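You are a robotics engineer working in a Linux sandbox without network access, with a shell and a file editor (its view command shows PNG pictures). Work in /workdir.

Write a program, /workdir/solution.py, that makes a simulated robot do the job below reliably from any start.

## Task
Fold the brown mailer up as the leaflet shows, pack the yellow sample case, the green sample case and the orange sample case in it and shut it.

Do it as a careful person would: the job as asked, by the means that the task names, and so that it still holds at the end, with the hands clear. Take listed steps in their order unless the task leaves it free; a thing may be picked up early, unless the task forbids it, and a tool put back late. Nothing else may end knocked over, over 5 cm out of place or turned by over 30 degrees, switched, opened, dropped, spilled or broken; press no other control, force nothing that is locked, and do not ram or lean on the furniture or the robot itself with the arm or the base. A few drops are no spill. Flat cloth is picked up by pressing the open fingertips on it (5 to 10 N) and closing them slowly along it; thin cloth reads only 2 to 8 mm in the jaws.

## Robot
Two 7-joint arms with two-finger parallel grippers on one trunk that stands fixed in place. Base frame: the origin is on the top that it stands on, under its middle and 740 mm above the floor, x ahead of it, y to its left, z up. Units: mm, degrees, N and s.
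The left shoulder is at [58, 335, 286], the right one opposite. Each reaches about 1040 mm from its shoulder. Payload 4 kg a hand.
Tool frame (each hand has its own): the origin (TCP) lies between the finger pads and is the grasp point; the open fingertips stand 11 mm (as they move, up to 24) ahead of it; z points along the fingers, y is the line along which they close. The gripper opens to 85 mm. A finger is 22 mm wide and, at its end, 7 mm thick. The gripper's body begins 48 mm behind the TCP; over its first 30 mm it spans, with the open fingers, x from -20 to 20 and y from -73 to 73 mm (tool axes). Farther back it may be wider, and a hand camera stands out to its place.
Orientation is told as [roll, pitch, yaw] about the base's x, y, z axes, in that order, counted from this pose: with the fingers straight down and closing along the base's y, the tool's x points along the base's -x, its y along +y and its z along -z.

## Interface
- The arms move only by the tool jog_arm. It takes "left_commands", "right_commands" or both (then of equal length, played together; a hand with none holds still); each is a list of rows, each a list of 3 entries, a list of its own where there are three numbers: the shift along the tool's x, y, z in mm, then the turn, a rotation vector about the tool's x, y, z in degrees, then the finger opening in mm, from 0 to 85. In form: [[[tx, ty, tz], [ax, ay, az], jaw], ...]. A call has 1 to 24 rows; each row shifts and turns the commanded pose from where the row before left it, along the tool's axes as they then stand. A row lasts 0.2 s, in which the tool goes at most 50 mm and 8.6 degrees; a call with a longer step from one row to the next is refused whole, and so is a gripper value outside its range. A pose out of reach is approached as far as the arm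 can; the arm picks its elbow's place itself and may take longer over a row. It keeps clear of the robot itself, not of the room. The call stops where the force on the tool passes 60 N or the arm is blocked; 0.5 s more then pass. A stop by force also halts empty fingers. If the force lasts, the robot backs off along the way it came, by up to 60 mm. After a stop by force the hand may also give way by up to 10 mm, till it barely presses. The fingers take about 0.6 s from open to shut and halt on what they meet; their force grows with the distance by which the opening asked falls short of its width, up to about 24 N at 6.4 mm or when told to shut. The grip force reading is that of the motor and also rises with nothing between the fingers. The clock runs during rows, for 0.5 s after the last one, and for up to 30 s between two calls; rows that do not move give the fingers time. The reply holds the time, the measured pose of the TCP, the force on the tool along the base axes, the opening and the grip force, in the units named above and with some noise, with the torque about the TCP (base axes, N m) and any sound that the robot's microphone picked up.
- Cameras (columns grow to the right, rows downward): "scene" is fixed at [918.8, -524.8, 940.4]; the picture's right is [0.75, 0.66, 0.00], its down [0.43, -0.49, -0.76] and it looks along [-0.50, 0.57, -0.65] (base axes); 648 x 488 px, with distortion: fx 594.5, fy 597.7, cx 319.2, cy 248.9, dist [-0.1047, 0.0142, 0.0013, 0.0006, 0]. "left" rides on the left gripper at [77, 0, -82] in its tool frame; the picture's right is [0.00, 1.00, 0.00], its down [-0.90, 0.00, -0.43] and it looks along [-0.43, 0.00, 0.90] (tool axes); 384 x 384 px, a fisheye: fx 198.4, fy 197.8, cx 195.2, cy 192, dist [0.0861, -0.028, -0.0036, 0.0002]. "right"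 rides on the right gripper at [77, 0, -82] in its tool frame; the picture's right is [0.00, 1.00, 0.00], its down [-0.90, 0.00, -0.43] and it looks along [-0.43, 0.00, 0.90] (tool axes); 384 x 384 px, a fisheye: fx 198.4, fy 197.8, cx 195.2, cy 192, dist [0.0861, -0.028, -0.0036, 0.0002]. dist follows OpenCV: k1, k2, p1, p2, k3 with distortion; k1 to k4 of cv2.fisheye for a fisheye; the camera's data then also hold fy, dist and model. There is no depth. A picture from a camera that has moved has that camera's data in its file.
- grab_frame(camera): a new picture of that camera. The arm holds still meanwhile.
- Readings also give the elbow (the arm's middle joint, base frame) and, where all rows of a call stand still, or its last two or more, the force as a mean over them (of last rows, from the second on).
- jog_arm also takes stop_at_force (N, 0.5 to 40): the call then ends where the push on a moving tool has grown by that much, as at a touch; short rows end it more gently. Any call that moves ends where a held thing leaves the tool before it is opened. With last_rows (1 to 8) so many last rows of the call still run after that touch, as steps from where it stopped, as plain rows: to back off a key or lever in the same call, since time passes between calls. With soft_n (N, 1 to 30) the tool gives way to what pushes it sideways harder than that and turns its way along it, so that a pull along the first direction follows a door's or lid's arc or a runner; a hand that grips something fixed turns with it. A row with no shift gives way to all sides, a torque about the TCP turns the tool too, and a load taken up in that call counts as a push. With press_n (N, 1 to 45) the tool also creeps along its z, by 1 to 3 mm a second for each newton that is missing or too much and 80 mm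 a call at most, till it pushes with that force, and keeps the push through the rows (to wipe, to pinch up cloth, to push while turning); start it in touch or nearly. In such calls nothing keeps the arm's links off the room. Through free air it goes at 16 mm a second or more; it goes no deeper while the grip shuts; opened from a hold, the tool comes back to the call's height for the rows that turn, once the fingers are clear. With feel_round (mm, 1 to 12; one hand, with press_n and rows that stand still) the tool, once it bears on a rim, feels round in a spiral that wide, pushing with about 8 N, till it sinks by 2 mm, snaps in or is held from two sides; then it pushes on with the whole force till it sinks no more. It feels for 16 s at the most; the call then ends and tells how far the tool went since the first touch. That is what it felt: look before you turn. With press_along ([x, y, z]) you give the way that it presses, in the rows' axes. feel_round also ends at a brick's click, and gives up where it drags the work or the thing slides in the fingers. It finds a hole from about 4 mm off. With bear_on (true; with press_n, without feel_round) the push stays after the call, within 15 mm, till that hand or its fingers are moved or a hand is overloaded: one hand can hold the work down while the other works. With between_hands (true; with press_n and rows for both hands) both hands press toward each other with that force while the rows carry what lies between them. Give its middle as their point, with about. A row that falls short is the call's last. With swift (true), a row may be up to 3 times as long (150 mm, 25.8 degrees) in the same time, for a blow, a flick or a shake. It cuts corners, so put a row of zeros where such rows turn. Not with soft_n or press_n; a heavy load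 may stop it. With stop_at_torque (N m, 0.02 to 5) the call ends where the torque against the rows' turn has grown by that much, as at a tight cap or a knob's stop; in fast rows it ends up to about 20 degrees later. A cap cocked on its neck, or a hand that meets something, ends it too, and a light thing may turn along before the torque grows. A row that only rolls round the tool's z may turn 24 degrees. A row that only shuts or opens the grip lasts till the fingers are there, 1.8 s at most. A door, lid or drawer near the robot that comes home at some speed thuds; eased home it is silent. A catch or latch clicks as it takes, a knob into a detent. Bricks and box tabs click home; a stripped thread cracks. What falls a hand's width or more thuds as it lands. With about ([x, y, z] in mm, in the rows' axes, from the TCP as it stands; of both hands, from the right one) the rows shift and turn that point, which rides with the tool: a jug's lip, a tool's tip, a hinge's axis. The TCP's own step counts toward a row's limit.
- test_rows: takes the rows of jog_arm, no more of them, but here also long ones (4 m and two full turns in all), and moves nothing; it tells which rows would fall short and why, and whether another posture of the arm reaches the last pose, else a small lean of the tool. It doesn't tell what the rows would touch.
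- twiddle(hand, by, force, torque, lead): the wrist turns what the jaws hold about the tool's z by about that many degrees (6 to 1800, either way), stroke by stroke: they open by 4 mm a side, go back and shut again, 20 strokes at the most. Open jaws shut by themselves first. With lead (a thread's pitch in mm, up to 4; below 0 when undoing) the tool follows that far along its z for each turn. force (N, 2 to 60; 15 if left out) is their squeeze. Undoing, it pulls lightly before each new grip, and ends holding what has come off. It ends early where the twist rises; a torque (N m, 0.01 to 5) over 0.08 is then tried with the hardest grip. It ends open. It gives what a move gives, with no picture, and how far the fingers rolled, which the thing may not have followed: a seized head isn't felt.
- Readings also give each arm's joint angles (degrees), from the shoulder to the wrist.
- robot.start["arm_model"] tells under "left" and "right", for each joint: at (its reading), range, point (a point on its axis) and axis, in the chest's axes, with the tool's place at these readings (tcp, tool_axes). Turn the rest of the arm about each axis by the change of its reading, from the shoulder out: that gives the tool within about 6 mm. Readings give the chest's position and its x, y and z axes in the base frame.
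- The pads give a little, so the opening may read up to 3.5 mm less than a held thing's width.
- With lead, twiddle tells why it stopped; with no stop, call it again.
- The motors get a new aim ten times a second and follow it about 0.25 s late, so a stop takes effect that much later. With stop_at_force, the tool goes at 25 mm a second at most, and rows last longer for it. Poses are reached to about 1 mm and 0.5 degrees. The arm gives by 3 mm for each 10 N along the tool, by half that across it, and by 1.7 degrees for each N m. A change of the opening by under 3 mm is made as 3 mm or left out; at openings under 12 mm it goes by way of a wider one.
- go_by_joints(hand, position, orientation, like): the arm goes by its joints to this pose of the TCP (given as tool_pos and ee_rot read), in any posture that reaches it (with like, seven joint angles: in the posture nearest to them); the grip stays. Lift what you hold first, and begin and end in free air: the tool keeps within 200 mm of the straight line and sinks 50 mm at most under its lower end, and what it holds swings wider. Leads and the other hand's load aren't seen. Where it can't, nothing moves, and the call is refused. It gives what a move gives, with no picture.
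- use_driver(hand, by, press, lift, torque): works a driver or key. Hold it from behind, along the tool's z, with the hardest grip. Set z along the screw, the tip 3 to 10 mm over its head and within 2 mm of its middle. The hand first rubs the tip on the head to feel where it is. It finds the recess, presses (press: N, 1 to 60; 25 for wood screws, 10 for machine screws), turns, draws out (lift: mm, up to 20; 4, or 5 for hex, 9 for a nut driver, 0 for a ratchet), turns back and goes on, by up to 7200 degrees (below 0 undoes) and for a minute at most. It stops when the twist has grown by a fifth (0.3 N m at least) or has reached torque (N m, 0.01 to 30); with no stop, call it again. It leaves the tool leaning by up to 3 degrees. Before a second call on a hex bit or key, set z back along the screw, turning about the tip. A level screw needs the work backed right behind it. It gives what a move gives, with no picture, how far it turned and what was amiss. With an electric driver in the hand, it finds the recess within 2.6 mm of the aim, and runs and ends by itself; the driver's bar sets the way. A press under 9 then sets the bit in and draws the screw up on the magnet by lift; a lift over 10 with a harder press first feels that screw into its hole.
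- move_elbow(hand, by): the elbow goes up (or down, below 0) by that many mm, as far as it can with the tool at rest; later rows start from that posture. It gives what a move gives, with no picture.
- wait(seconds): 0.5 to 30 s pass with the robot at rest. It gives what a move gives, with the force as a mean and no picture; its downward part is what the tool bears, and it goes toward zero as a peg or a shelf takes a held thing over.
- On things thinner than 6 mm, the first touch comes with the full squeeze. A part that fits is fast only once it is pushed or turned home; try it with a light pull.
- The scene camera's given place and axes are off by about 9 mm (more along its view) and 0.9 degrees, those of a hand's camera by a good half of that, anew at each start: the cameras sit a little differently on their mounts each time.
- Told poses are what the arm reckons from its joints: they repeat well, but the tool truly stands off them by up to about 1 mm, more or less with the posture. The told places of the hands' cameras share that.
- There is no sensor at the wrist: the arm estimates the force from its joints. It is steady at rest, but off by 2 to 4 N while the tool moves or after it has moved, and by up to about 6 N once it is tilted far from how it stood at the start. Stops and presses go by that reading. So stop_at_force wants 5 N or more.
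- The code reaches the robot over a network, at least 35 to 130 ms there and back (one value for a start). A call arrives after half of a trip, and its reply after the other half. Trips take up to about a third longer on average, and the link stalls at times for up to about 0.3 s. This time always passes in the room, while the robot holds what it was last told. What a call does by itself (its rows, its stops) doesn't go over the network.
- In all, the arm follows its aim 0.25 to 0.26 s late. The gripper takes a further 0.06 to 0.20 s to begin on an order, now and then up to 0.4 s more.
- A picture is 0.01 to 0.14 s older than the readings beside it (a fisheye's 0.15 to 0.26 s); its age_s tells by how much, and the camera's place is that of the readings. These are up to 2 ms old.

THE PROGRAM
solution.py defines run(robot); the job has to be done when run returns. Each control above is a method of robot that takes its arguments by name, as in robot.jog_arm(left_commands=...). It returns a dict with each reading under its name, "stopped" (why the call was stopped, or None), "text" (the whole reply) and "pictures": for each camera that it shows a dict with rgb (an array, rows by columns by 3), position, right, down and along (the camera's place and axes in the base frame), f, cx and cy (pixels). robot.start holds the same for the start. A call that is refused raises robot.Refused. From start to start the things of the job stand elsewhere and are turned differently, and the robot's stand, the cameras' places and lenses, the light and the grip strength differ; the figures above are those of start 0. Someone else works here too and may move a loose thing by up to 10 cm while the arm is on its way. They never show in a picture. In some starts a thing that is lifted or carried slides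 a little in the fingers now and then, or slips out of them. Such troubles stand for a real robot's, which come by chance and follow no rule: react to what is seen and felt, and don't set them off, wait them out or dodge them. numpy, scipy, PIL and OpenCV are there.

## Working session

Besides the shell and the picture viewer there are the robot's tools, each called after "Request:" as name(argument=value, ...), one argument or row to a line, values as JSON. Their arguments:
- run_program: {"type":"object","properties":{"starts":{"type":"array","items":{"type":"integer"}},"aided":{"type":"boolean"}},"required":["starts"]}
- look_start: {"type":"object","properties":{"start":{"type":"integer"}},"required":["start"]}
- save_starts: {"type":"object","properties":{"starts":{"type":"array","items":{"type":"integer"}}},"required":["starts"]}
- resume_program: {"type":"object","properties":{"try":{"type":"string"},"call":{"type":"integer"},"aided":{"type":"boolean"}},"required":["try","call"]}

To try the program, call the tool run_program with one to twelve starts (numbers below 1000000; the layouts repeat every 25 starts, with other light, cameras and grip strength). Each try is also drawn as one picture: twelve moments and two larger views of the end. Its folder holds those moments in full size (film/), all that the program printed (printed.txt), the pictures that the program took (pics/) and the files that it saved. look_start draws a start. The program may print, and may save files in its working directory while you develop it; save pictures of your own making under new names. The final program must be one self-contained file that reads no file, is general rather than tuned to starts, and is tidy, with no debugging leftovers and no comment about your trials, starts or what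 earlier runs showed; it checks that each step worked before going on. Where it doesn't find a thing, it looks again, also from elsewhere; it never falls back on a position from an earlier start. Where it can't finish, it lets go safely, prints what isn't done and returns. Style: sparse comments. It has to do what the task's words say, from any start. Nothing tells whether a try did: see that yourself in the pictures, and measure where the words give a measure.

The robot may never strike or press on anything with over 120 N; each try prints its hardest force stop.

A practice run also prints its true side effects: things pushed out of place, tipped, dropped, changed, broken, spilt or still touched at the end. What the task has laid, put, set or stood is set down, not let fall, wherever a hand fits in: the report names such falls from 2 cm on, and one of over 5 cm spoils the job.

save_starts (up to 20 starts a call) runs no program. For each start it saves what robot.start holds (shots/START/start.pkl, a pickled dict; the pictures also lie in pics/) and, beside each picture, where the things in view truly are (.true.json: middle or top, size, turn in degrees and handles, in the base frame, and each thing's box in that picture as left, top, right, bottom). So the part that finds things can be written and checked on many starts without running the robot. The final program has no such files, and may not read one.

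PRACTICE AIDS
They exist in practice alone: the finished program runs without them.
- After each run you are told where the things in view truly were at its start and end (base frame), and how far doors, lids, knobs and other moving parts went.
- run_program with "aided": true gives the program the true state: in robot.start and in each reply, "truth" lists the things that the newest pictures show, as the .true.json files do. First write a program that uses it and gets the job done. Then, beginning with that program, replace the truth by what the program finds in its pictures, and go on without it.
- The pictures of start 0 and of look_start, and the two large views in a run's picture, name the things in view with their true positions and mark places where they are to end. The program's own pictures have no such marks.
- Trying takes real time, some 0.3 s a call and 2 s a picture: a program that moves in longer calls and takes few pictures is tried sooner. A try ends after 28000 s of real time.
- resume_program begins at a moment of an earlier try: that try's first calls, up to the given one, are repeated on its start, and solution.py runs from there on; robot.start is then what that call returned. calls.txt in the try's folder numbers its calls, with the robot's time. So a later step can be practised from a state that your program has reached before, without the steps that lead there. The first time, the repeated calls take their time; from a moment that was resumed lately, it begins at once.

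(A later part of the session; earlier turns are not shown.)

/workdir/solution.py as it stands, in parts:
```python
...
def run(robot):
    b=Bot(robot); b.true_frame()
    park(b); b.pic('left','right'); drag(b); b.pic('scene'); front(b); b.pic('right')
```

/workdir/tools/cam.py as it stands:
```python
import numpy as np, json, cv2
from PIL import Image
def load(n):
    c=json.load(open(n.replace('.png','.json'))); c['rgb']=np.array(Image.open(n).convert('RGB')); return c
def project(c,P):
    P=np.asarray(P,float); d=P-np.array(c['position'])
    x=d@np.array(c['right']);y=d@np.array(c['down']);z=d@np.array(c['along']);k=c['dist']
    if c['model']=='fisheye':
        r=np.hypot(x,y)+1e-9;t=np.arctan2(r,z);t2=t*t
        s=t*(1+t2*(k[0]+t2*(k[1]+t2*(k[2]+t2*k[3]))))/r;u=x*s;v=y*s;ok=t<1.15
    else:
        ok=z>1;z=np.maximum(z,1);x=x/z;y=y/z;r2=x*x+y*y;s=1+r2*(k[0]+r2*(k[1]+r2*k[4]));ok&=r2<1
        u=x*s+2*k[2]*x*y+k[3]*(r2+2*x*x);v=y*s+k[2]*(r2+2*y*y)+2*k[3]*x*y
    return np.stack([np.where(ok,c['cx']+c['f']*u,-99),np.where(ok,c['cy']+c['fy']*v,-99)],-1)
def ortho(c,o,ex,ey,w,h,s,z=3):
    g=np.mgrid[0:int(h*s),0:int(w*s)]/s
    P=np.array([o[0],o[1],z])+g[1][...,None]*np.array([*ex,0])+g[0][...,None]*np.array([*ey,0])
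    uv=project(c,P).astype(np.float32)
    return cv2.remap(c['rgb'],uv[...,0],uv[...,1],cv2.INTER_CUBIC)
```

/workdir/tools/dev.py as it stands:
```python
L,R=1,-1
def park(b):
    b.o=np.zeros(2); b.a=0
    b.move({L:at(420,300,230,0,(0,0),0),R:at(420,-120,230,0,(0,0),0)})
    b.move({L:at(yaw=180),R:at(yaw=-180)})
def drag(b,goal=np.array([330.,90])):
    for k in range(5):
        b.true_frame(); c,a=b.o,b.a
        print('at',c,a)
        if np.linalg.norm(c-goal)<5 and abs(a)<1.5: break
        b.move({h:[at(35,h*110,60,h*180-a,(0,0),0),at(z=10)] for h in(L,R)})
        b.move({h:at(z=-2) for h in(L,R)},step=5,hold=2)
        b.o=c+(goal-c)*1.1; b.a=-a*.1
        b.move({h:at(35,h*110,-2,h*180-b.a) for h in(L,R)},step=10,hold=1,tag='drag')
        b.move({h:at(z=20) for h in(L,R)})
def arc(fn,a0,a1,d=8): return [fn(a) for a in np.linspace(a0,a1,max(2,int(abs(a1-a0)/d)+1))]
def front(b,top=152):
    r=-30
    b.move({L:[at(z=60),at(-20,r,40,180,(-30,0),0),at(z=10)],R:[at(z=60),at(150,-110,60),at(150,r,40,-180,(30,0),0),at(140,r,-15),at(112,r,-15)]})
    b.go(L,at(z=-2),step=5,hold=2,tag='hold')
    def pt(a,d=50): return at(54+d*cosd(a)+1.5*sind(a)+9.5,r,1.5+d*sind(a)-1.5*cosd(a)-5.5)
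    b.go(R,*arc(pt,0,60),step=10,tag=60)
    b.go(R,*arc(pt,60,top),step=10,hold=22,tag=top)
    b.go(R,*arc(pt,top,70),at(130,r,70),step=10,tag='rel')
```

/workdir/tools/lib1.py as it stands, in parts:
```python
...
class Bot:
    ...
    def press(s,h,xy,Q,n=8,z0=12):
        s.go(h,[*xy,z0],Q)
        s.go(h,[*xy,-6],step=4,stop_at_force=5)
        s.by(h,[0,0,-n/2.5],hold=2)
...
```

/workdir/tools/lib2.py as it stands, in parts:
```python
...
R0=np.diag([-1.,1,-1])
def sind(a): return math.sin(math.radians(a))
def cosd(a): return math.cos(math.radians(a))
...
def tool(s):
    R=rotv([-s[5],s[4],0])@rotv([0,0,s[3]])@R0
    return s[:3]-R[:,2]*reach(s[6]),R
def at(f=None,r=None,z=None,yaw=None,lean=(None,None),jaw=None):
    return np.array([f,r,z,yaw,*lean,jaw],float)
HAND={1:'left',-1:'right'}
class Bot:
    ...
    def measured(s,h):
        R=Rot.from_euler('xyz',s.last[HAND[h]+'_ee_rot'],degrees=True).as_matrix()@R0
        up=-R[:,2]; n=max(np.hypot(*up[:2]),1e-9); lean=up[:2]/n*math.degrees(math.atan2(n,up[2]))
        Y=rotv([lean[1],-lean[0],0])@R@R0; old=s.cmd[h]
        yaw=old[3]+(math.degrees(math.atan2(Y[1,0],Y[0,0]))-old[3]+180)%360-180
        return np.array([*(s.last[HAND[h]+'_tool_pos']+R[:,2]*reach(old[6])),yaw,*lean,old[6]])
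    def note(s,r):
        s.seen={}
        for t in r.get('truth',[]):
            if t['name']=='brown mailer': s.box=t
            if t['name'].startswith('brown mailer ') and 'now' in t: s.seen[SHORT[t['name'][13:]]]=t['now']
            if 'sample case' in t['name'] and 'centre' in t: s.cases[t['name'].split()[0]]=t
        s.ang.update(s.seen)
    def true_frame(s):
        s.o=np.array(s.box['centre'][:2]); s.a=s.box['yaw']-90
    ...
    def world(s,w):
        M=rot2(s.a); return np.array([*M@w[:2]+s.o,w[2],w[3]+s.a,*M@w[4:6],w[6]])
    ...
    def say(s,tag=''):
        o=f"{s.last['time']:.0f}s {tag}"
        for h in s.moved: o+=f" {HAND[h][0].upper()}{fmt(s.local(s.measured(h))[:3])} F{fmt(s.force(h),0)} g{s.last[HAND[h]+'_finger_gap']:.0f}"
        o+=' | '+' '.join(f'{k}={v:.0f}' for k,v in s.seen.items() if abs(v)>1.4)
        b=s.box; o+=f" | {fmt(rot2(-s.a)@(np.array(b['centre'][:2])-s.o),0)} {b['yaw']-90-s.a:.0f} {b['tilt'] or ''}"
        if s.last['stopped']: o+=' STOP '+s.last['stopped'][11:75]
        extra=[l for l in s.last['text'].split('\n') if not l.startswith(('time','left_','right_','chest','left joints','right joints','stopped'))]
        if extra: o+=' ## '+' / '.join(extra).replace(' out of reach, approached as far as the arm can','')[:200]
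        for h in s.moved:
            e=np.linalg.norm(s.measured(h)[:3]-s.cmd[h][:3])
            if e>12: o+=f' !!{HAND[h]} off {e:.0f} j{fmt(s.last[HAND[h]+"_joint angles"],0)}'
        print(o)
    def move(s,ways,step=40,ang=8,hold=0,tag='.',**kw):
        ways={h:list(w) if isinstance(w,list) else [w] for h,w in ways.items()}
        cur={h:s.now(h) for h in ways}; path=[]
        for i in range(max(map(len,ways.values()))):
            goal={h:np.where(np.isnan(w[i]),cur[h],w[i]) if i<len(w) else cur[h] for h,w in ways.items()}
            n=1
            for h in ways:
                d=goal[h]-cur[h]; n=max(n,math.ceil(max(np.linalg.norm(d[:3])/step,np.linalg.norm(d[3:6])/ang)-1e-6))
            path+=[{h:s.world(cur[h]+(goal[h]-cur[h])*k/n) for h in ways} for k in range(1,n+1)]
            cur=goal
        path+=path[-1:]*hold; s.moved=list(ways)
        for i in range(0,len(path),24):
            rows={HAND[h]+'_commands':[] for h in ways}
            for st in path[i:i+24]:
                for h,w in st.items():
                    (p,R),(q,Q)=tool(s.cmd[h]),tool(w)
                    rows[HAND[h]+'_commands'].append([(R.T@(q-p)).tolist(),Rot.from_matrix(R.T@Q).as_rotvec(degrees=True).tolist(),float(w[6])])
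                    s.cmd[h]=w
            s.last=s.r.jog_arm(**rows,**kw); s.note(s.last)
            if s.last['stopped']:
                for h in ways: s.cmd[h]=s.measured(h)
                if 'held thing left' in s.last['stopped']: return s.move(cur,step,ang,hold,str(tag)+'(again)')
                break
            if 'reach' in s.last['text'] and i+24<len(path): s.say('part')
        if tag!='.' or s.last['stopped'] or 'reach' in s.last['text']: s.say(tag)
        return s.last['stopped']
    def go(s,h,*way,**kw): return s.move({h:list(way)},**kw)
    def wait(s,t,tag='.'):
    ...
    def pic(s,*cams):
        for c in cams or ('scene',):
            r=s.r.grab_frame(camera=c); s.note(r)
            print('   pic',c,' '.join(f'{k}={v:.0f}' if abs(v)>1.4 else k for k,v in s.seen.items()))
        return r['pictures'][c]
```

View /workdir/view/a.png

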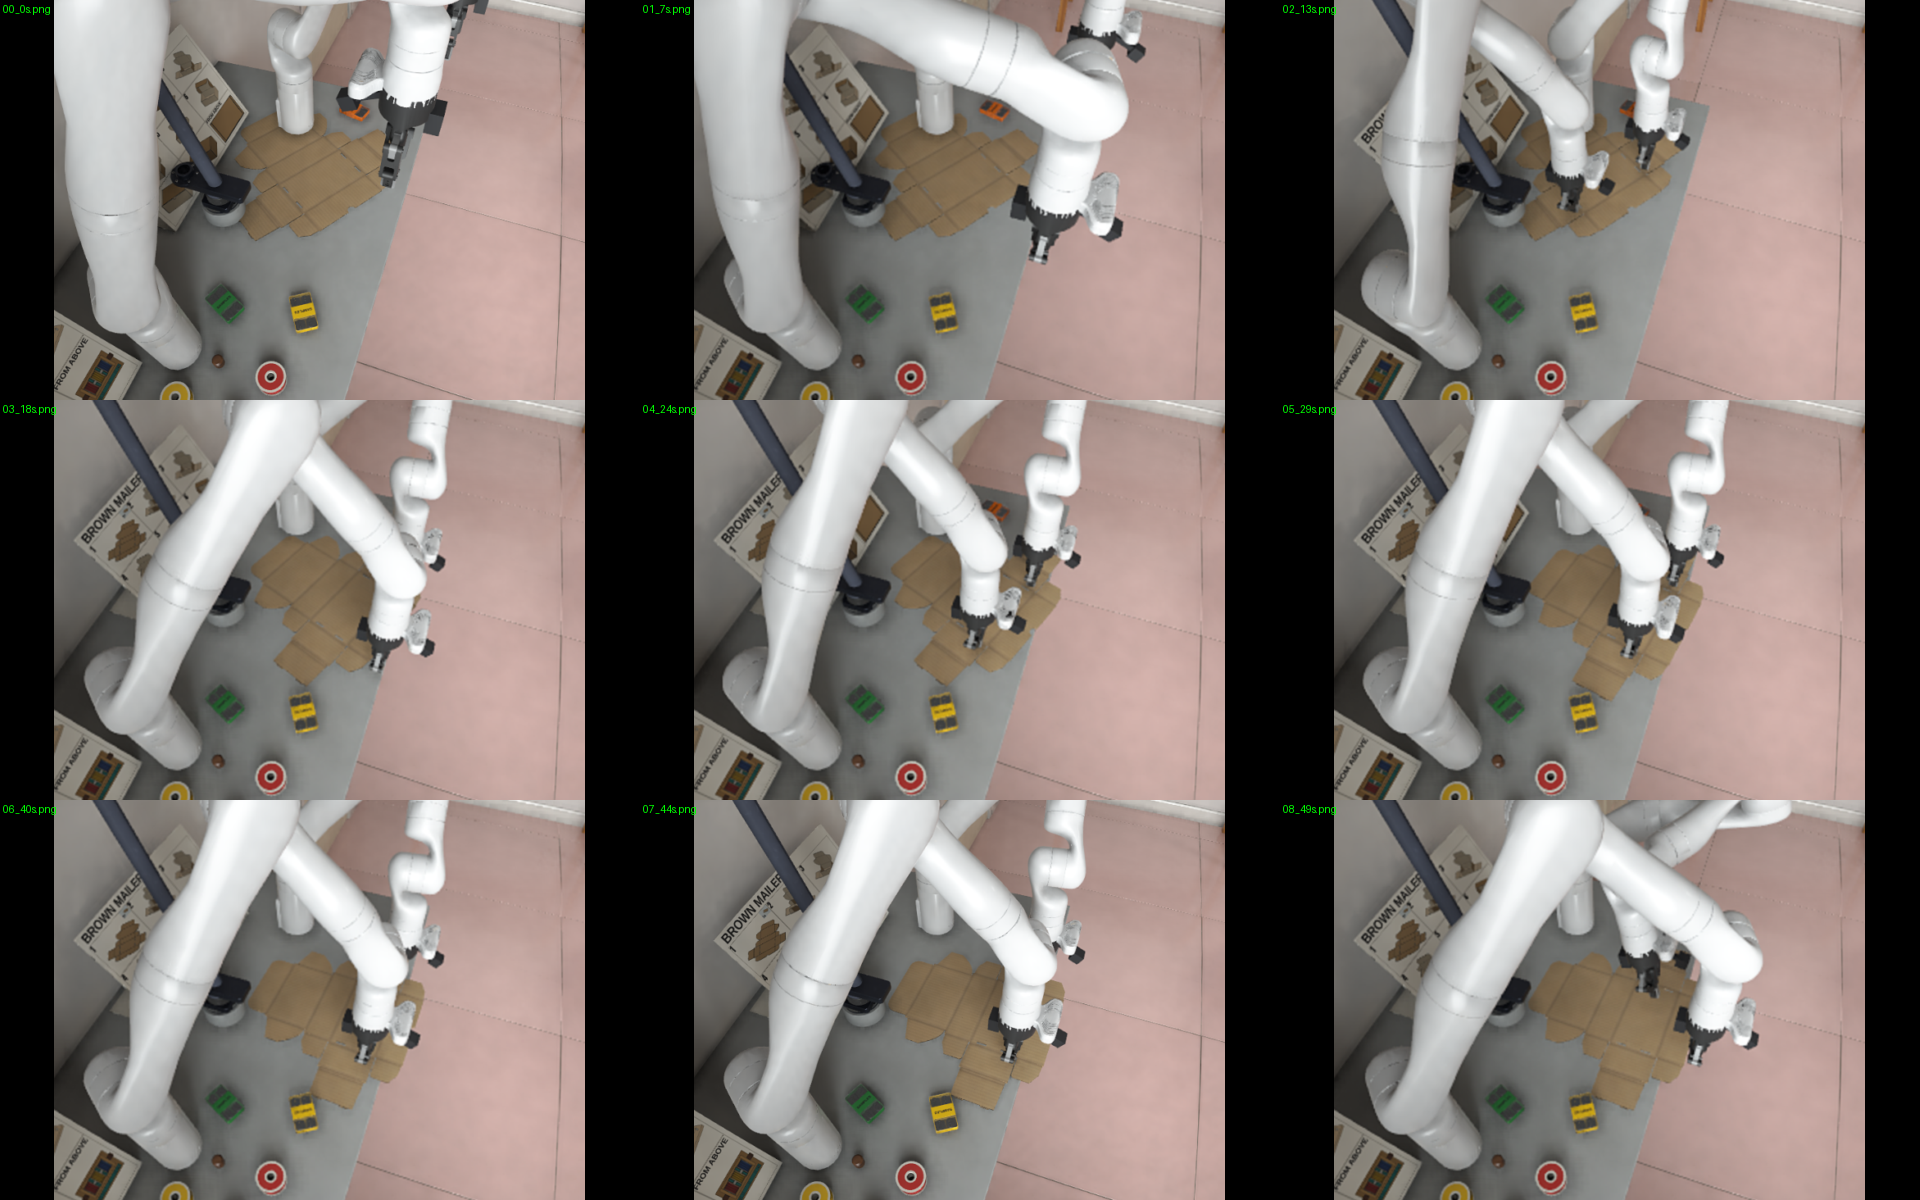

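```bash
cd /workdir && python3 - <<'E'
import pickle,numpy as np
for n in range(25):
    s=pickle.load(open(f'shots/{n}/start.pkl','rb'))
    print(n,np.round(s['left_joint angles']).astype(int),np.round(s['right_joint angles']).astype(int))
print(s['arm_model']['left'])
E
```

```text
0 [ -20   29   26   74  -12   80 -134] [ 48  22   1  80   0  79 133]
1 [-31  33 -60  82  28  81 151] [ 10  35 -30  69  17  80 141]
2 [  36   32   72   94  -31   77 -139] [  9  25 -31  88  13  70 138]
3 [ 24  12 -19  88   4  81 138] [-34  32 -74  82  30  89 142]
4 [  12    8   35  102   -5   71 -155] [ 25  29 -17  82   8  71 137]
5 [ -2  18 -37  87  10  79 145] [-38  40 -82  92  40  83 133]
6 [  35   33   70   94  -32   76 -139] [ 17  22 -21  80   8  79 142]
7 [  25   34   60   86  -30   77 -143] [ 45  19   0  81   0  80 135]
8 [-46  39 -91  89  39  92 135] [ 34  16 -10  89   3  75 136]
9 [116 -44  72 100  42  95 134] [ 45  19   0  79   0  82 135]
10 [   0   24   41   80  -16   82 -139] [ 51  24   4  74  -2  82 132]
11 [  -1   12   27   98   -6   71 -150] [ 49  24   1  80   0  76 132]
12 [ -3  18 -35  92  10  74 146] [-14  17 -47  91  12  78 145]
13 [  0  22 -40  86  14  77 139] [  31   32   57   88  -28   75 -151]
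14 [   8   19   39   92  -12   73 -146] [ 50  22   4  75  -1  82 133]
15 [  4  22 -36  85  13  77 139] [ -9  19 -45  88  13  79 143]
16 [-36  27 -64  90  24  78 149] [ -2  19 -40  85  12  80 142]
17 [  -6   12   29   95   -6   74 -144] [ 47  26  -3  83   1  72 130]
18 [ -2  21 -39  91  14  72 141] [-41  32 -80  85  32  89 142]
19 [ -3  21 -39  93  14  70 141] [-33  20 -72  90  20  84 140]
20 [-48  39 -91  91  39  90 136] [  9  24 -33  82  13  77 138]
21 [ -17   19   25   86   -8   77 -138] [ 53  27   2  70  -1  82 129]
22 [ -9  20 -42  97  14  69 143] [ -2  20 -41  85  13  80 141]
23 [   5   17   35   98  -11   68 -147] [ 47  21   0  77   0  82 133]
24 [-28  30 -62  88  27  78 144] [ 15  21 -23  80   8  81 142]
{'at': [-28.48, 29.97, -62.12, 87.8, 26.86, 78.42, 144.05], 'range': [[-175.0, 175.0], [-126.0, 126.0], [-175.0, 175.0], [2.0, 145.0], [-175.0, 175.0], [-117.0, 117.0], [-175.0, 175.0]], 'point': [[60.0, 330.0, -128.3], [57.4, 334.7, 0.0], [146.8, 390.4, 182.3], [236.3, 435.6, 367.3], [398.9, 311.0, 328.4], [482.9, 250.0, 307.3], [483.0, 250.0, 139.8]], 'axis': [[0.0, 0.0, -1.0], [-0.4768, 0.879, 0.0], [0.4391, 0.2382, 0.8663], [0.4501, 0.7761, -0.4416], [0.7938, -0.5743, -0.2001], [0.5863, 0.8101, 0.0013], [0.0013, 0.0007, -1.0]], 'slides': [False, False, False, False, False, False, False], 'tcp': [483.2, 250.0, -2.2], 'tool_axes': [[-1.0, -0.0009, -0.0013], [-0.0009, 1.0, 0.0007], [0.0013, 0.0007, -1.0]]}
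```

```bash
cd /workdir && python3 - <<'E'
s=open('tools/lib2.py').read()
s=s.replace("""            if s.last['stopped']:
                for h in ways: s.cmd[h]=s.measured(h)
""","""            if 'out of reach' in s.last['text']:
                s.say(f'{tag} part {i}'); raise SystemExit
            if s.last['stopped']:
                for h in ways: s.cmd[h]=s.measured(h)
""").replace("            if 'reach' in s.last['text'] and i+24<len(path): s.say('part')\n","")
s=s.replace("    def go(s,h","""    def joints(s,h,w):
        w=s.world(w); p,Q=tool(w); c=p-Q[:,2]*309.5
        j1=-h*math.degrees(math.atan2(c[1]-335*h,c[0]-58))
        s.last=s.r.go_by_joints(hand=HAND[h],position=p.tolist(),orientation=Rot.from_matrix(Q@R0).as_euler('xyz',degrees=True).tolist(),like=[j1,20,0,90,0,70,180-j1-h*w[3]])
        s.cmd[h]=w; s.note(s.last)
    def go(s,h""")
open('tools/lib2.py','w').write(s)
s=open('tools/dev.py').read()
a=s.index('def park'); b=s.index('def arc')
s=s[:a]+'''def park(b):
    b.o=np.zeros(2); b.a=0
    b.move({L:at(450,330,280,jaw=0),R:at(450,-150,280,jaw=0)})
    b.joints(L,at(430,300,230,180,(0,0),0)); b.joints(R,at(430,-120,230,-180,(0,0),0))
    print(b.last['time'],b.last['left_joint angles'],b.last['right_joint angles'])
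def drag(b,goal=np.array([328.,90])):
    for k in range(6):
        b.true_frame(); c,a=b.o,b.a
        print('at',c,a)
        d=np.linalg.norm(c-goal)
        if d<5 and abs(a)<2: break
        f=35 if c[0]<260 else 10
        b.move({h:[at(f,h*100,25,h*180,(10,0),50),at(z=10)] for h in(L,R)})
        b.move({h:at(z=-4) for h in(L,R)},step=5,hold=2)
        g=min(1.4+3/d,120/(d+1.7*abs(a)))
        b.o=c+(goal-c)*g; b.a=a*(1-g)
        b.move({h:at(f,h*100,-4,h*180,(10,0)) for h in(L,R)},step=10,hold=1,tag='drag')
        b.move({h:at(z=20) for h in(L,R)})
'''+s[b:]
open('tools/dev.py','w').write(s)
E
sed -i 's/raise SystemExit/raise RuntimeError("reach")/' tools/lib2.py
cat > tools/mk.sh <<'E'
#!/bin/bash
cd /workdir; { cat tools/lib2.py tools/dev.py; echo; echo 'def run(robot):'; echo '    b=Bot(robot); b.true_frame()'; echo '    try:'; sed 's/^/        /'; echo '    except RuntimeError as e: print("END",e); b.pic("scene")'; } > solution.py; python3 -m py_compile solution.py
E
tools/mk.sh <<'E'
park(b); b.pic('left','right'); drag(b); b.pic('scene'); front(b); b.pic('right')
E
```

```text
(no output)
```

Request:
run_program(
  starts=[9],
  aided=true,
)

```text
start 9: the program ran to its end; ended at 67 s after 29 calls; force stops 0; side effects: mailer is still touched; picture: runs/022_start9/film.png
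truly, at the start (base frame, mm): brown mailer middle [192.0, 161.0, 2.0], turned 56.0 degrees; yellow sample case middle [270.0, -182.0, 9.0], turned 123.0 degrees; brown mailer inside top [189.0, 163.0, 3.0], turned 56.0 degrees; green sample case middle [109.0, -219.0, 9.0], turned -23.0 degrees; orange sample case middle [198.0, 424.0, 9.0], turned -14.0 degrees; brown mailer right inner wall middle [302.0, 327.0, 2.0], turned to 0.0 degrees (shut 90.0, open 0.0); brown mailer right wall top middle [283.0, 298.0, 2.0], turned to 0.0 degrees (shut 90.0, open 0.0); brown mailer right front ear middle [328.0, 213.0, 2.0], turned to -0.0 degrees (shut 90.0, open 0.0); brown mailer right outer wall middle [264.0, 269.0, 2.0], turned to -0.0 degrees (shut 90.0, open 0.0); brown mailer front wall middle [263.0, 114.0, 2.0], turned to 0.0 degrees (shut 90.0, open 0.0); brown mailer left front ear middle [196.0, 15.0, 2.0], turned to -0.0 degrees (shut 90.0, open 0.0); brown mailer right back ear middle [188.0, 306.0, 2.0], turned to 0.0 degrees (shut 90.0, open 0.0); brown mailer left outer wall middle [120.0, 53.0, 2.0], turned to -0.0 degrees (shut 90.0, open 0.0); brown mailer left wall top middle [101.0, 23.0, 2.0], turned to 0.0 degrees (shut 90.0, open 0.0); brown mailer right lid wing middle [112.0, 346.0, 2.0], turned to 0.0 degrees (shut 90.0, open 0.0); brown mailer left inner wall middle [82.0, -5.0, 2.0], turned to 0.0 degrees (shut 90.0, open 0.0)
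truly, at the end (base frame, mm): brown mailer middle [321.0, 92.0, 2.0], turned 89.0 degrees; yellow sample case middle [270.0, -182.0, 9.0], turned 123.0 degrees; brown mailer inside top [317.0, 92.0, 3.0], turned 89.0 degrees; green sample case middle [109.0, -219.0, 9.0], turned -23.0 degrees; orange sample case middle [198.0, 424.0, 9.0], turned -14.0 degrees; brown mailer back wall middle [236.0, 93.0, 2.0], turned to 0.0 degrees (shut 90.0, open 0.0); brown mailer front wall middle [380.0, 91.0, 32.0], turned to 80.3 degrees (shut 90.0, open 0.0); brown mailer left outer wall middle [320.0, -38.0, 2.0], turned to 0.0 degrees (shut 90.0, open 0.0); brown mailer left back ear middle [236.0, -26.0, 2.0], turned to 0.1 degrees (shut 90.0, open 0.0); brown mailer left front ear middle [380.0, -27.0, 31.0], turned to -1.0 degrees (shut 90.0, open 0.0); brown mailer left wall top middle [320.0, -73.0, 2.0], turned to 0.6 degrees (shut 90.0, open 0.0); brown mailer lid middle [152.0, 94.0, 2.0], turned to -0.0 degrees (shut 90.0, open 0.0); brown mailer right back ear middle [238.0, 211.0, 2.0], turned to 0.1 degrees (shut 90.0, open 0.0); brown mailer right outer wall middle [323.0, 222.0, 2.0], turned to 0.0 degrees (shut 90.0, open 0.0); brown mailer left lid wing middle [151.0, -17.0, 2.0], turned to 0.1 degrees (shut 90.0, open 0.0); brown mailer right front ear middle [382.0, 210.0, 31.0], turned to -1.0 degrees (shut 90.0, open 0.0)
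truly, parts that move: brown mailer right inner wall turns from 90 (shut) to 0 (open) degrees: 0 at the start, 0 to 0 on the way, -0 at the end; brown mailer right wall top turns from 90 (shut) to 0 (open) degrees: 0 at the start, 0 to 0.8 on the way, 0.8 at the end; brown mailer right front ear turns from 90 (shut) to 0 (open) degrees: -0 at the start, -8.3 to 0.4 on the way, -1 at the end; brown mailer right outer wall turns from 90 (shut) to 0 (open) degrees: -0 at the start, -0 to -0 on the way, 0 at the end; brown mailer front wall turns from 90 (shut) to 0 (open) degrees: 0 at the start, 0 to 139 on the way, 80.3 at the end; brown mailer left front ear turns from 90 (shut) to 0 (open) degrees: -0 at the start, -8.3 to 0.6 on the way, -1 at the end; brown mailer right back ear turns from 90 (shut) to 0 (open) degrees: 0 at the start, 0 to 0.1 on the way, 0.1 at the end; brown mailer left outer wall turns from 90 (shut) to 0 (open) degrees: -0 at the start, -0 to -0 on the way, 0 at the end
21.3 [-3.8, 12.5, -10.2, 102.8, 2.6, 65.1, -7.1] [30.2, 18.8, 1.2, 93.8, -0.6, 67.5, -28.7]
   pic left ri rfe rt ro rbe F lfe rw B
   pic right ri rfe rt ro rbe F lfe rw B
at [192. 161.] -34.0
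31s drag(again) L(28.7 99.9 3.2) F(-13 0 26) g52 R(31.4 -97.2 2.9) F(-8 1 18) g51 |  | (-15 -4) -0 
33s .(again) L(35.3 99.9 19.7) F(-1 -0 -2) g50 R(35.3 -100.1 20.0) F(-1 0 -0) g50 |  | (-13 -3) -0 
at [256. 121.] -15.0
39s drag L(32.5 101.1 2.0) F(-7 4 17) g52 R(32.8 -97.1 1.8) F(-5 1 11) g52 |  | (-13 4) -0 
40s .(again) L(34.8 100.4 19.9) F(-0 1 -1) g50 R(35.5 -100.1 19.9) F(-0 1 -0) g50 |  | (-12 4) -0 
at [327.  89.] 2.0
44s drag L(6.4 99.6 3.8) F(-10 1 20) g51 R(17.4 -98.8 3.9) F(7 0 13) g50 |  | (-0 -2) 5 
46s .(again) L(9.8 100.1 19.8) F(-0 1 -2) g50 R(9.5 -100.1 20.1) F(0 0 -1) g50 |  | (-0 -2) 5 
at [330.  91.] 0.0
   pic scene lo ro rfe lt rt lfe lbe li ri rbe F
52s hold L(-19.8 -29.8 7.6) F(-0 5 31) g0 |  | (-9 1) -1 
54s 60 R(91.8 -30.5 40.0) F(6 0 -2) g0 | F=52 | (-9 1) -1 
62s 152 R(21.3 -29.4 26.2) F(3 1 8) g0 | F=139 lfe=-8 rfe=-8 | (-9 1) -1 
66s rel R(130.0 -30.6 70.5) F(1 2 -0) g0 | F=80 | (-9 1) -1 
   pic right B F=80 lo lbe lfe lt L rbe ro lw rfe
```

```bash
cd /workdir && tools/mk.sh <<'E'
park(b)
b.go(R,at(480,-60,200))
b.go(L,at(480,170,230,90,(0,60),85))
b.pic('left')
b.go(R,at(yaw=-90)); b.pic('left')
b.go(R,at(jaw=52),hold=3); b.pic('left')
b.go(R,at(jaw=85),hold=3); b.pic('left')
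print(b.last['right_tool_pos'])
E
```

```text
(no output)
```

Request:
run_program(
  starts=[18],
  aided=true,
)

```text
start 18: the program ran to its end; ended at 33 s after 12 calls; force stops 0; side effects: none; picture: runs/023_start18/film.png
truly, at the start (base frame, mm): brown mailer middle [260.0, 45.0, 2.0], turned 92.0 degrees; yellow sample case middle [319.0, -342.0, 9.0], turned -31.0 degrees; brown mailer inside top [256.0, 45.0, 3.0], turned 92.0 degrees; green sample case middle [45.0, -206.0, 9.0], turned 39.0 degrees; orange sample case middle [326.0, 329.0, 9.0], turned -90.0 degrees; brown mailer right front ear middle [340.0, 167.0, 2.0], turned to -0.0 degrees (shut 90.0, open 0.0); brown mailer front wall middle [345.0, 48.0, 2.0], turned to 0.0 degrees (shut 90.0, open 0.0); brown mailer right outer wall middle [255.0, 175.0, 2.0], turned to -0.0 degrees (shut 90.0, open 0.0); brown mailer right wall top middle [254.0, 209.0, 2.0], turned to 0.0 degrees (shut 90.0, open 0.0); brown mailer right inner wall middle [253.0, 244.0, 2.0], turned to 0.0 degrees (shut 90.0, open 0.0); brown mailer left front ear middle [349.0, -71.0, 2.0], turned to -0.0 degrees (shut 90.0, open 0.0); brown mailer right back ear middle [172.0, 160.0, 2.0], turned to 0.0 degrees (shut 90.0, open 0.0); brown mailer back wall middle [175.0, 41.0, 2.0], turned to -0.0 degrees (shut 90.0, open 0.0); brown mailer left outer wall middle [265.0, -85.0, 2.0], turned to -0.0 degrees (shut 90.0, open 0.0); red cord reel middle [260.0, -425.0, 15.0], turned 90.0 degrees; brown mailer left inner wall middle [268.0, -154.0, 2.0], turned to 0.0 degrees (shut 90.0, open 0.0)
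truly, at the end (base frame, mm): brown mailer middle [260.0, 45.0, 2.0], turned 92.0 degrees; yellow sample case middle [319.0, -342.0, 9.0], turned -31.0 degrees; brown mailer inside top [256.0, 45.0, 3.0], turned 92.0 degrees; green sample case middle [45.0, -206.0, 9.0], turned 39.0 degrees; orange sample case middle [326.0, 329.0, 9.0], turned -90.0 degrees; brown mailer left front ear middle [349.0, -71.0, 2.0], turned to -0.0 degrees (shut 90.0, open 0.0); brown mailer front wall middle [345.0, 48.0, 2.0], turned to 0.0 degrees (shut 90.0, open 0.0); brown mailer right front ear middle [340.0, 167.0, 2.0], turned to -0.0 degrees (shut 90.0, open 0.0); brown mailer left outer wall middle [265.0, -85.0, 2.0], turned to -0.0 degrees (shut 90.0, open 0.0); brown mailer left wall top middle [267.0, -120.0, 2.0], turned to 0.0 degrees (shut 90.0, open 0.0); brown mailer left inner wall middle [268.0, -154.0, 2.0], turned to 0.0 degrees (shut 90.0, open 0.0); brown mailer right outer wall middle [255.0, 175.0, 2.0], turned to -0.0 degrees (shut 90.0, open 0.0); brown mailer right wall top middle [254.0, 209.0, 2.0], turned to 0.0 degrees (shut 90.0, open 0.0); brown mailer right inner wall middle [253.0, 244.0, 2.0], turned to 0.0 degrees (shut 90.0, open 0.0); brown mailer left back ear middle [181.0, -77.0, 2.0], turned to 0.0 degrees (shut 90.0, open 0.0); brown mailer back wall middle [175.0, 41.0, 2.0], turned to -0.0 degrees (shut 90.0, open 0.0)
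truly, parts that move: brown mailer right front ear turns from 90 (shut) to 0 (open) degrees: -0 at the start, -0 to -0 on the way, -0 at the end; brown mailer front wall turns from 90 (shut) to 0 (open) degrees: 0 at the start, 0 to 0 on the way, 0 at the end; brown mailer right outer wall turns from 90 (shut) to 0 (open) degrees: -0 at the start, -0 to -0 on the way, -0 at the end; brown mailer right wall top turns from 90 (shut) to 0 (open) degrees: 0 at the start, 0 to 0 on the way, 0 at the end; brown mailer right inner wall turns from 90 (shut) to 0 (open) degrees: 0 at the start, 0 to 0 on the way, 0 at the end; brown mailer left front ear turns from 90 (shut) to 0 (open) degrees: -0 at the start, -0 to -0 on the way, -0 at the end; brown mailer right back ear turns from 90 (shut) to 0 (open) degrees: 0 at the start, 0 to 0 on the way, 0 at the end; brown mailer back wall turns from 90 (shut) to 0 (open) degrees: -0 at the start, -0 to -0 on the way, -0 at the end
21.2 [-2.9, 12.2, -9.3, 103.1, 2.5, 64.8, -7.2] [28.3, 18.8, -1.5, 93.8, 0.6, 67.5, -29.9]
   pic left lfe rfe F lo lt li ro rt ri lbe rbe
   pic left lfe rfe F lo lt li ro rt ri lbe rbe
   pic left lfe rfe F lo lt li ro rt ri lbe rbe
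   pic left lfe F rfe lo lt li ro rt ri lbe B
[480.0, -60.0, 211.1]
```

```bash
cd /workdir && python3 - <<'E'
import sys,glob; sys.path.insert(0,'tools')
from cam import *
ims=[]
for n in sorted(glob.glob('runs/023_start18/pics/*left.png'))[-4:]:
    c=load(n); s=2.5; w,h=240,300
    g=np.mgrid[0:int(h*s),0:int(w*s)]/s
    P=np.stack([600-g[1],-60+0*g[1],480-g[0]],-1)
    uv=project(c,P).astype(np.float32); im=cv2.remap(c['rgb'],uv[...,0],uv[...,1],cv2.INTER_CUBIC)
    im=(255*(im/255.)**.55).astype(np.uint8)
    for x in range(-100,101,20): cv2.line(im,(int((120+x)*s),0),(int((120+x)*s),750),(0,255,0) if x else (255,0,0),1); cv2.putText(im,str(x),(int((120+x)*s),745),0,.4,(255,0,0))
    for z in range(0,280,20): cv2.line(im,(0,int((280-z)*s)),(600,int((280-z)*s)),(0,255,0),1); cv2.putText(im,str(z),(0,int((280-z)*s)),0,.4,(255,0,0))
    ims.append(im); print(c['position'])
Image.fromarray(np.vstack([np.hstack(ims[:2]),np.hstack(ims[2:])])).save('view/a.png')
E
```

```text
[480.8, 212.0, 343.9]
[481.0, 212.0, 343.8]
[481.0, 212.0, 343.8]
[481.0, 212.1, 343.8]
```

View /workdir/view/a.png

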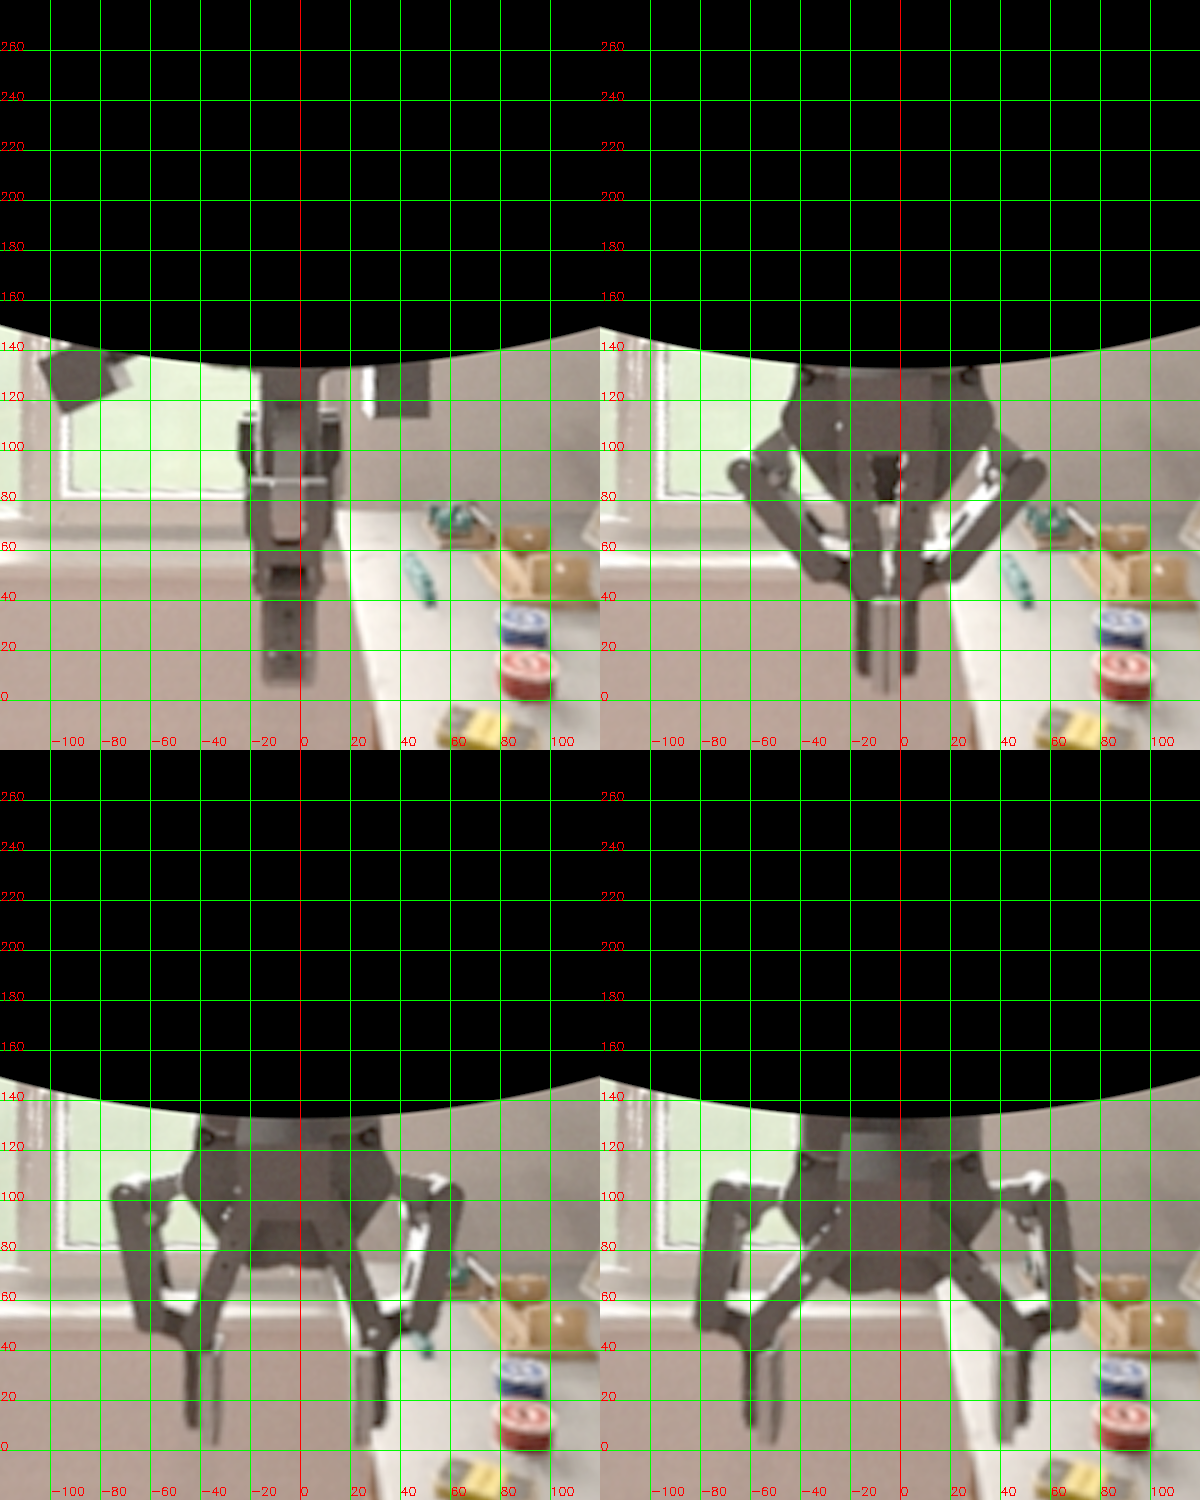

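```bash
cd /workdir && python3 - <<'E'
s=open('tools/dev.py').read()
a=s.index('def front')
s=s[:a]+'''def press(b,h,f,r,yaw,lean,jaw,n=5,tag='hold'):
    low=3+11*sind(math.hypot(*lean))
    b.go(h,at(f,r,low+30,yaw,lean,jaw),at(z=low+6))
    b.go(h,at(z=low-n),step=4,hold=2,tag=tag)
def front(b,top=152):
    r=-30
    b.true_frame()
    b.move({L:at(z=60),R:[at(z=60),at(160,-110,60)]})
    press(b,L,-20,r,180,(-30,0),0,7)
    b.go(R,at(160,r,40,-180,(30,0),0),at(150,r,-15),at(120,r,-15))
    def pt(a,d=50): return at(54+d*cosd(a)+1.5*sind(a)+9.5,r,1.5+d*sind(a)-1.5*cosd(a)-5.5)
    b.go(R,*arc(pt,0,60),step=10,tag=60)
    b.go(R,*arc(pt,60,top),step=10,hold=22,tag=top)
    b.go(R,*arc(pt,top,70),at(130,r,70),step=10,tag='rel')
    b.go(L,at(z=90))
def back(b,top=150):
    b.true_frame()
    b.move({L:at(-40,0,110,180,(0,0)),R:at(80,-180,110,-270,(0,-28),70)})
    press(b,R,0,-180,-270,(0,-28),70,5)
    b.go(L,at(-150,-100,60),at(-225,-128,30,180,(0,-5)),at(z=6))
    b.go(L,at(z=-.5),step=4,hold=1,tag='down')
    b.go(L,at(f=-212.5),step=3,hold=2,tag='pre')
    def lift(a):
        p=4*max(0,1-a/45); under=np.interp(a,[0,25,50],[2,2,14])
        return at(-54-(151.5-p)*cosd(a)-11,-128,1.5+(151.5-p)*sind(a)-under)
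    b.go(L,*arc(lift,0,10,2),step=4,tag=10)
    b.go(L,*arc(lift,10,60,5),step=10,tag=60)
    def push(a,d=135): return at(-54-d*cosd(a)-1.5*sind(a)-11,np.interp(a,[105,130],[-128,-75]),1.5+d*sind(a)-1.5*cosd(a),lean=(np.interp(a,[100,120],[-10,0]),np.interp(a,[100,120],[-5,0])))
    b.go(L,*arc(push,80,110,5),step=15,tag=110)
    b.go(L,*arc(push,110,top,5),step=15,hold=22,tag=top)
    b.go(L,*arc(push,top,80,5),step=15,tag='rel')
    b.go(L,at(z=270))
'''
open('tools/dev.py','w').write(s)
s=open('tools/lib2.py').read()
s=s.replace("str(tag)+'(again)'","tag")
open('tools/lib2.py','w').write(s)
E
tools/mk.sh <<'E'
park(b); drag(b); b.pic('right'); front(b); b.pic('right'); back(b); b.pic('scene','right')
E
```

```text
(no output)
```

Request:
run_program(
  starts=[7],
  aided=true,
)

```text
start 7: the program ran to its end; ended at 96 s after 40 calls; force stops 0; side effects: mailer left inner is still touched; picture: runs/024_start7/film.png
truly, at the start (base frame, mm): brown mailer middle [239.0, 94.0, 2.0], turned 90.0 degrees; yellow sample case middle [79.0, -123.0, 9.0], turned 1.0 degrees; brown mailer inside top [235.0, 94.0, 3.0], turned 90.0 degrees; green sample case middle [149.0, -209.0, 9.0], turned 148.0 degrees; orange sample case middle [297.0, 413.0, 9.0], turned 151.0 degrees; brown mailer left front ear middle [323.0, -25.0, 2.0], turned to -0.0 degrees (shut 90.0, open 0.0); brown mailer front wall middle [324.0, 94.0, 2.0], turned to 0.0 degrees (shut 90.0, open 0.0); brown mailer left outer wall middle [239.0, -36.0, 2.0], turned to -0.0 degrees (shut 90.0, open 0.0); brown mailer left wall top middle [239.0, -71.0, 2.0], turned to 0.0 degrees (shut 90.0, open 0.0); brown mailer left inner wall middle [239.0, -105.0, 2.0],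 turned to 0.0 degrees (shut 90.0, open 0.0); brown mailer right front ear middle [323.0, 213.0, 2.0], turned to -0.0 degrees (shut 90.0, open 0.0); brown mailer left back ear middle [155.0, -25.0, 2.0], turned to 0.0 degrees (shut 90.0, open 0.0); brown mailer right inner wall middle [239.0, 293.0, 2.0], turned to 0.0 degrees (shut 90.0, open 0.0); brown mailer back wall middle [153.0, 94.0, 2.0], turned to -0.0 degrees (shut 90.0, open 0.0); brown mailer right wall top middle [239.0, 259.0, 2.0], turned to 0.0 degrees (shut 90.0, open 0.0); brown mailer right outer wall middle [239.0, 224.0, 2.0], turned to -0.0 degrees (shut 90.0, open 0.0)
truly, at the end (base frame, mm): brown mailer middle [329.0, 90.0, 2.0], turned 90.0 degrees; yellow sample case middle [79.0, -123.0, 9.0], turned 1.0 degrees; brown mailer inside top [325.0, 90.0, 3.0], turned 90.0 degrees; orange sample case middle [297.0, 413.0, 9.0], turned 151.0 degrees; brown mailer left inner wall middle [327.0, -109.0, 2.0], turned to 0.3 degrees (shut 90.0, open 0.0); brown mailer left wall top middle [327.0, -75.0, 2.0], turned to -0.1 degrees (shut 90.0, open 0.0); brown mailer left outer wall middle [328.0, -40.0, 2.0], turned to -0.2 degrees (shut 90.0, open 0.0); brown mailer left front ear middle [389.0, -29.0, 31.0], turned to -8.7 degrees (shut 90.0, open 0.0); brown mailer left back ear middle [244.0, -28.0, 2.0], turned to 0.2 degrees (shut 90.0, open 0.0); brown mailer left lid wing middle [158.0, -19.0, 2.0], turned to 1.2 degrees (shut 90.0, open 0.0); brown mailer front wall middle [386.0, 90.0, 33.0], turned to 83.4 degrees (shut 90.0, open 0.0); brown mailer back wall middle [243.0, 91.0, 2.0], turned to -0.2 degrees (shut 90.0, open 0.0); brown mailer lid middle [159.0, 92.0, 2.0], turned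 to 0.2 degrees (shut 90.0, open 0.0); red cord reel middle [260.0, -375.0, 15.0], turned 90.0 degrees; brown mailer right front ear middle [391.0, 208.0, 31.0], turned to -8.7 degrees (shut 90.0, open 0.0); brown mailer tuck flap middle [79.0, 92.0, 2.0], turned to -0.1 degrees (shut 90.0, open 0.0)
truly, parts that move: brown mailer left front ear turns from 90 (shut) to 0 (open) degrees: -0 at the start, -22.8 to 0.9 on the way, -8.7 at the end; brown mailer front wall turns from 90 (shut) to 0 (open) degrees: 0 at the start, -1.3 to 144.8 on the way, 83.4 at the end; brown mailer left outer wall turns from 90 (shut) to 0 (open) degrees: -0 at the start, -0.2 to 0.1 on the way, -0.2 at the end; brown mailer left wall top turns from 90 (shut) to 0 (open) degrees: 0 at the start, -0.1 to 0.6 on the way, -0.1 at the end; brown mailer left inner wall turns from 90 (shut) to 0 (open) degrees: 0 at the start, 0 to 0.3 on the way, 0.3 at the end; brown mailer right front ear turns from 90 (shut) to 0 (open) degrees: -0 at the start, -22.8 to 1.1 on the way, -8.7 at the end; brown mailer left back ear turns from 90 (shut) to 0 (open) degrees: 0 at the start, 0 to 0.2 on the way, 0.2 at the end; brown mailer right inner wall turns from 90 (shut) to 0 (open) degrees: 0 at the start, 0 to 0 on the way, -0 at the end
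21.3 [-3.2, 12.5, -9.3, 102.9, 2.2, 64.9, -6.9] [30.2, 18.8, 1.2, 93.7, -0.4, 67.6, -29.0]
at [239.  94.] 0.0
29s drag L(33.1 100.3 1.4) F(-7 2 17) g56 R(33.7 -99.3 2.9) F(-6 0 17) g53 |  | (-13 2) 0 8
at [346.  91.] 0.0
35s drag L(16.5 100.2 2.7) F(6 1 15) g53 R(16.6 -98.4 3.1) F(6 -0 14) g53 |  | (12 1) 0 
at [328.  90.] 0.0
   pic right ro lo lt rt lfe rfe rbe lbe li ri F
43s hold L(-20.1 -29.8 7.8) F(-2 1 16) g0 |  | (0 0) 0 
47s 60 R(91.9 -30.6 37.8) F(4 -0 -3) g0 | F=57 | (0 0) 0 
55s 152 R(23.2 -30.0 25.8) F(6 -2 8) g0 | F=145 lfe=-23 rfe=-23 | (0 0) 0 
59s rel R(130.1 -30.6 70.0) F(1 1 -1) g0 | F=83 lfe=-9 | (0 0) 0 
   pic right F=83 B lfe=-9 lbe lo lt rfe=-9 L rbe lw ro
67s hold R(0.5 -179.8 7.0) F(1 -2 12) g72 | lfe=-9 F=83 rfe=-9 | (0 0) 0 
70s down L(-224.7 -128.5 0.5) F(1 1 2) g0 | lfe=-9 F=83 | (0 0) 0 
72s pre L(-214.0 -128.5 0.4) F(-4 0 0) g0 | lfe=-9 F=83 | (0 0) 0 
75s 10 L(-210.9 -129.1 25.6) F(1 1 -3) g0 | lfe=-9 F=83 | (1 0) 0 
80s 60 L(-141.0 -128.9 118.9) F(-1 -1 -2) g0 | lfe=-9 F=83 | (1 0) 0 
82s 110 L(-20.8 -117.4 128.6) F(0 0 -2) g0 | lfe=-9 F=83 rfe=-9 | (1 0) 0 
90s 150 L(50.8 -75.0 70.4) F(0 -2 -1) g0 | lfe=-9 F=83 rfe=-9 | (1 0) 0 
95s rel L(-90.2 -128.6 134.9) F(-1 0 -3) g0 | lfe=-9 F=83 | (1 0) 0 
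   pic scene li lt lo lfe=-9 lbe lw F=83 B L rfe=-9
   pic right li lt lo lfe=-9 lbe lw F=83 B L rfe=-9 T
```

```bash
cd /workdir && grep -n " 6[0-9]\.\| 7[0-2]\." runs/024_start7/calls.txt; tools/mk.sh <<'E'
b.cmd[R][3]=-270
b.go(L,at(-150,-100,60,180,(0,0)))
for pre,step,lean in((4,2,0),(8,2,0),(8,10,0),(12,4,0)):
    b.true_frame()
    b.go(L,at(-225,-128,30,180,(lean,0)),at(z=6))
    b.go(L,at(z=-.5),step=4,hold=1)
    b.go(L,at(f=-216.5+pre),step=3,hold=2,tag=f'pre {pre} {step}')
    def lift(a): return at(-54-(151.5-pre)*cosd(a)-11,-128,1.5+(151.5-pre)*sind(a)-2)
    b.go(L,*arc(lift,0,3,1.5),step=step,tag=3)
    b.go(L,*arc(lift,3,7,4),step=step,tag=7)
    b.go(L,*arc(lift,7,12,5),step=step,tag=12)
    b.go(L,at(f=-230),tag='off')
E
```

```text
24:24 60.0 s jog_arm
25:25 60.0 s grab_frame
26:26 63.2 s jog_arm
27:27 65.2 s jog_arm
28:28 66.8 s jog_arm
29:29 68.9 s jog_arm
30:30 70.1 s jog_arm
31:31 72.0 s jog_arm
```

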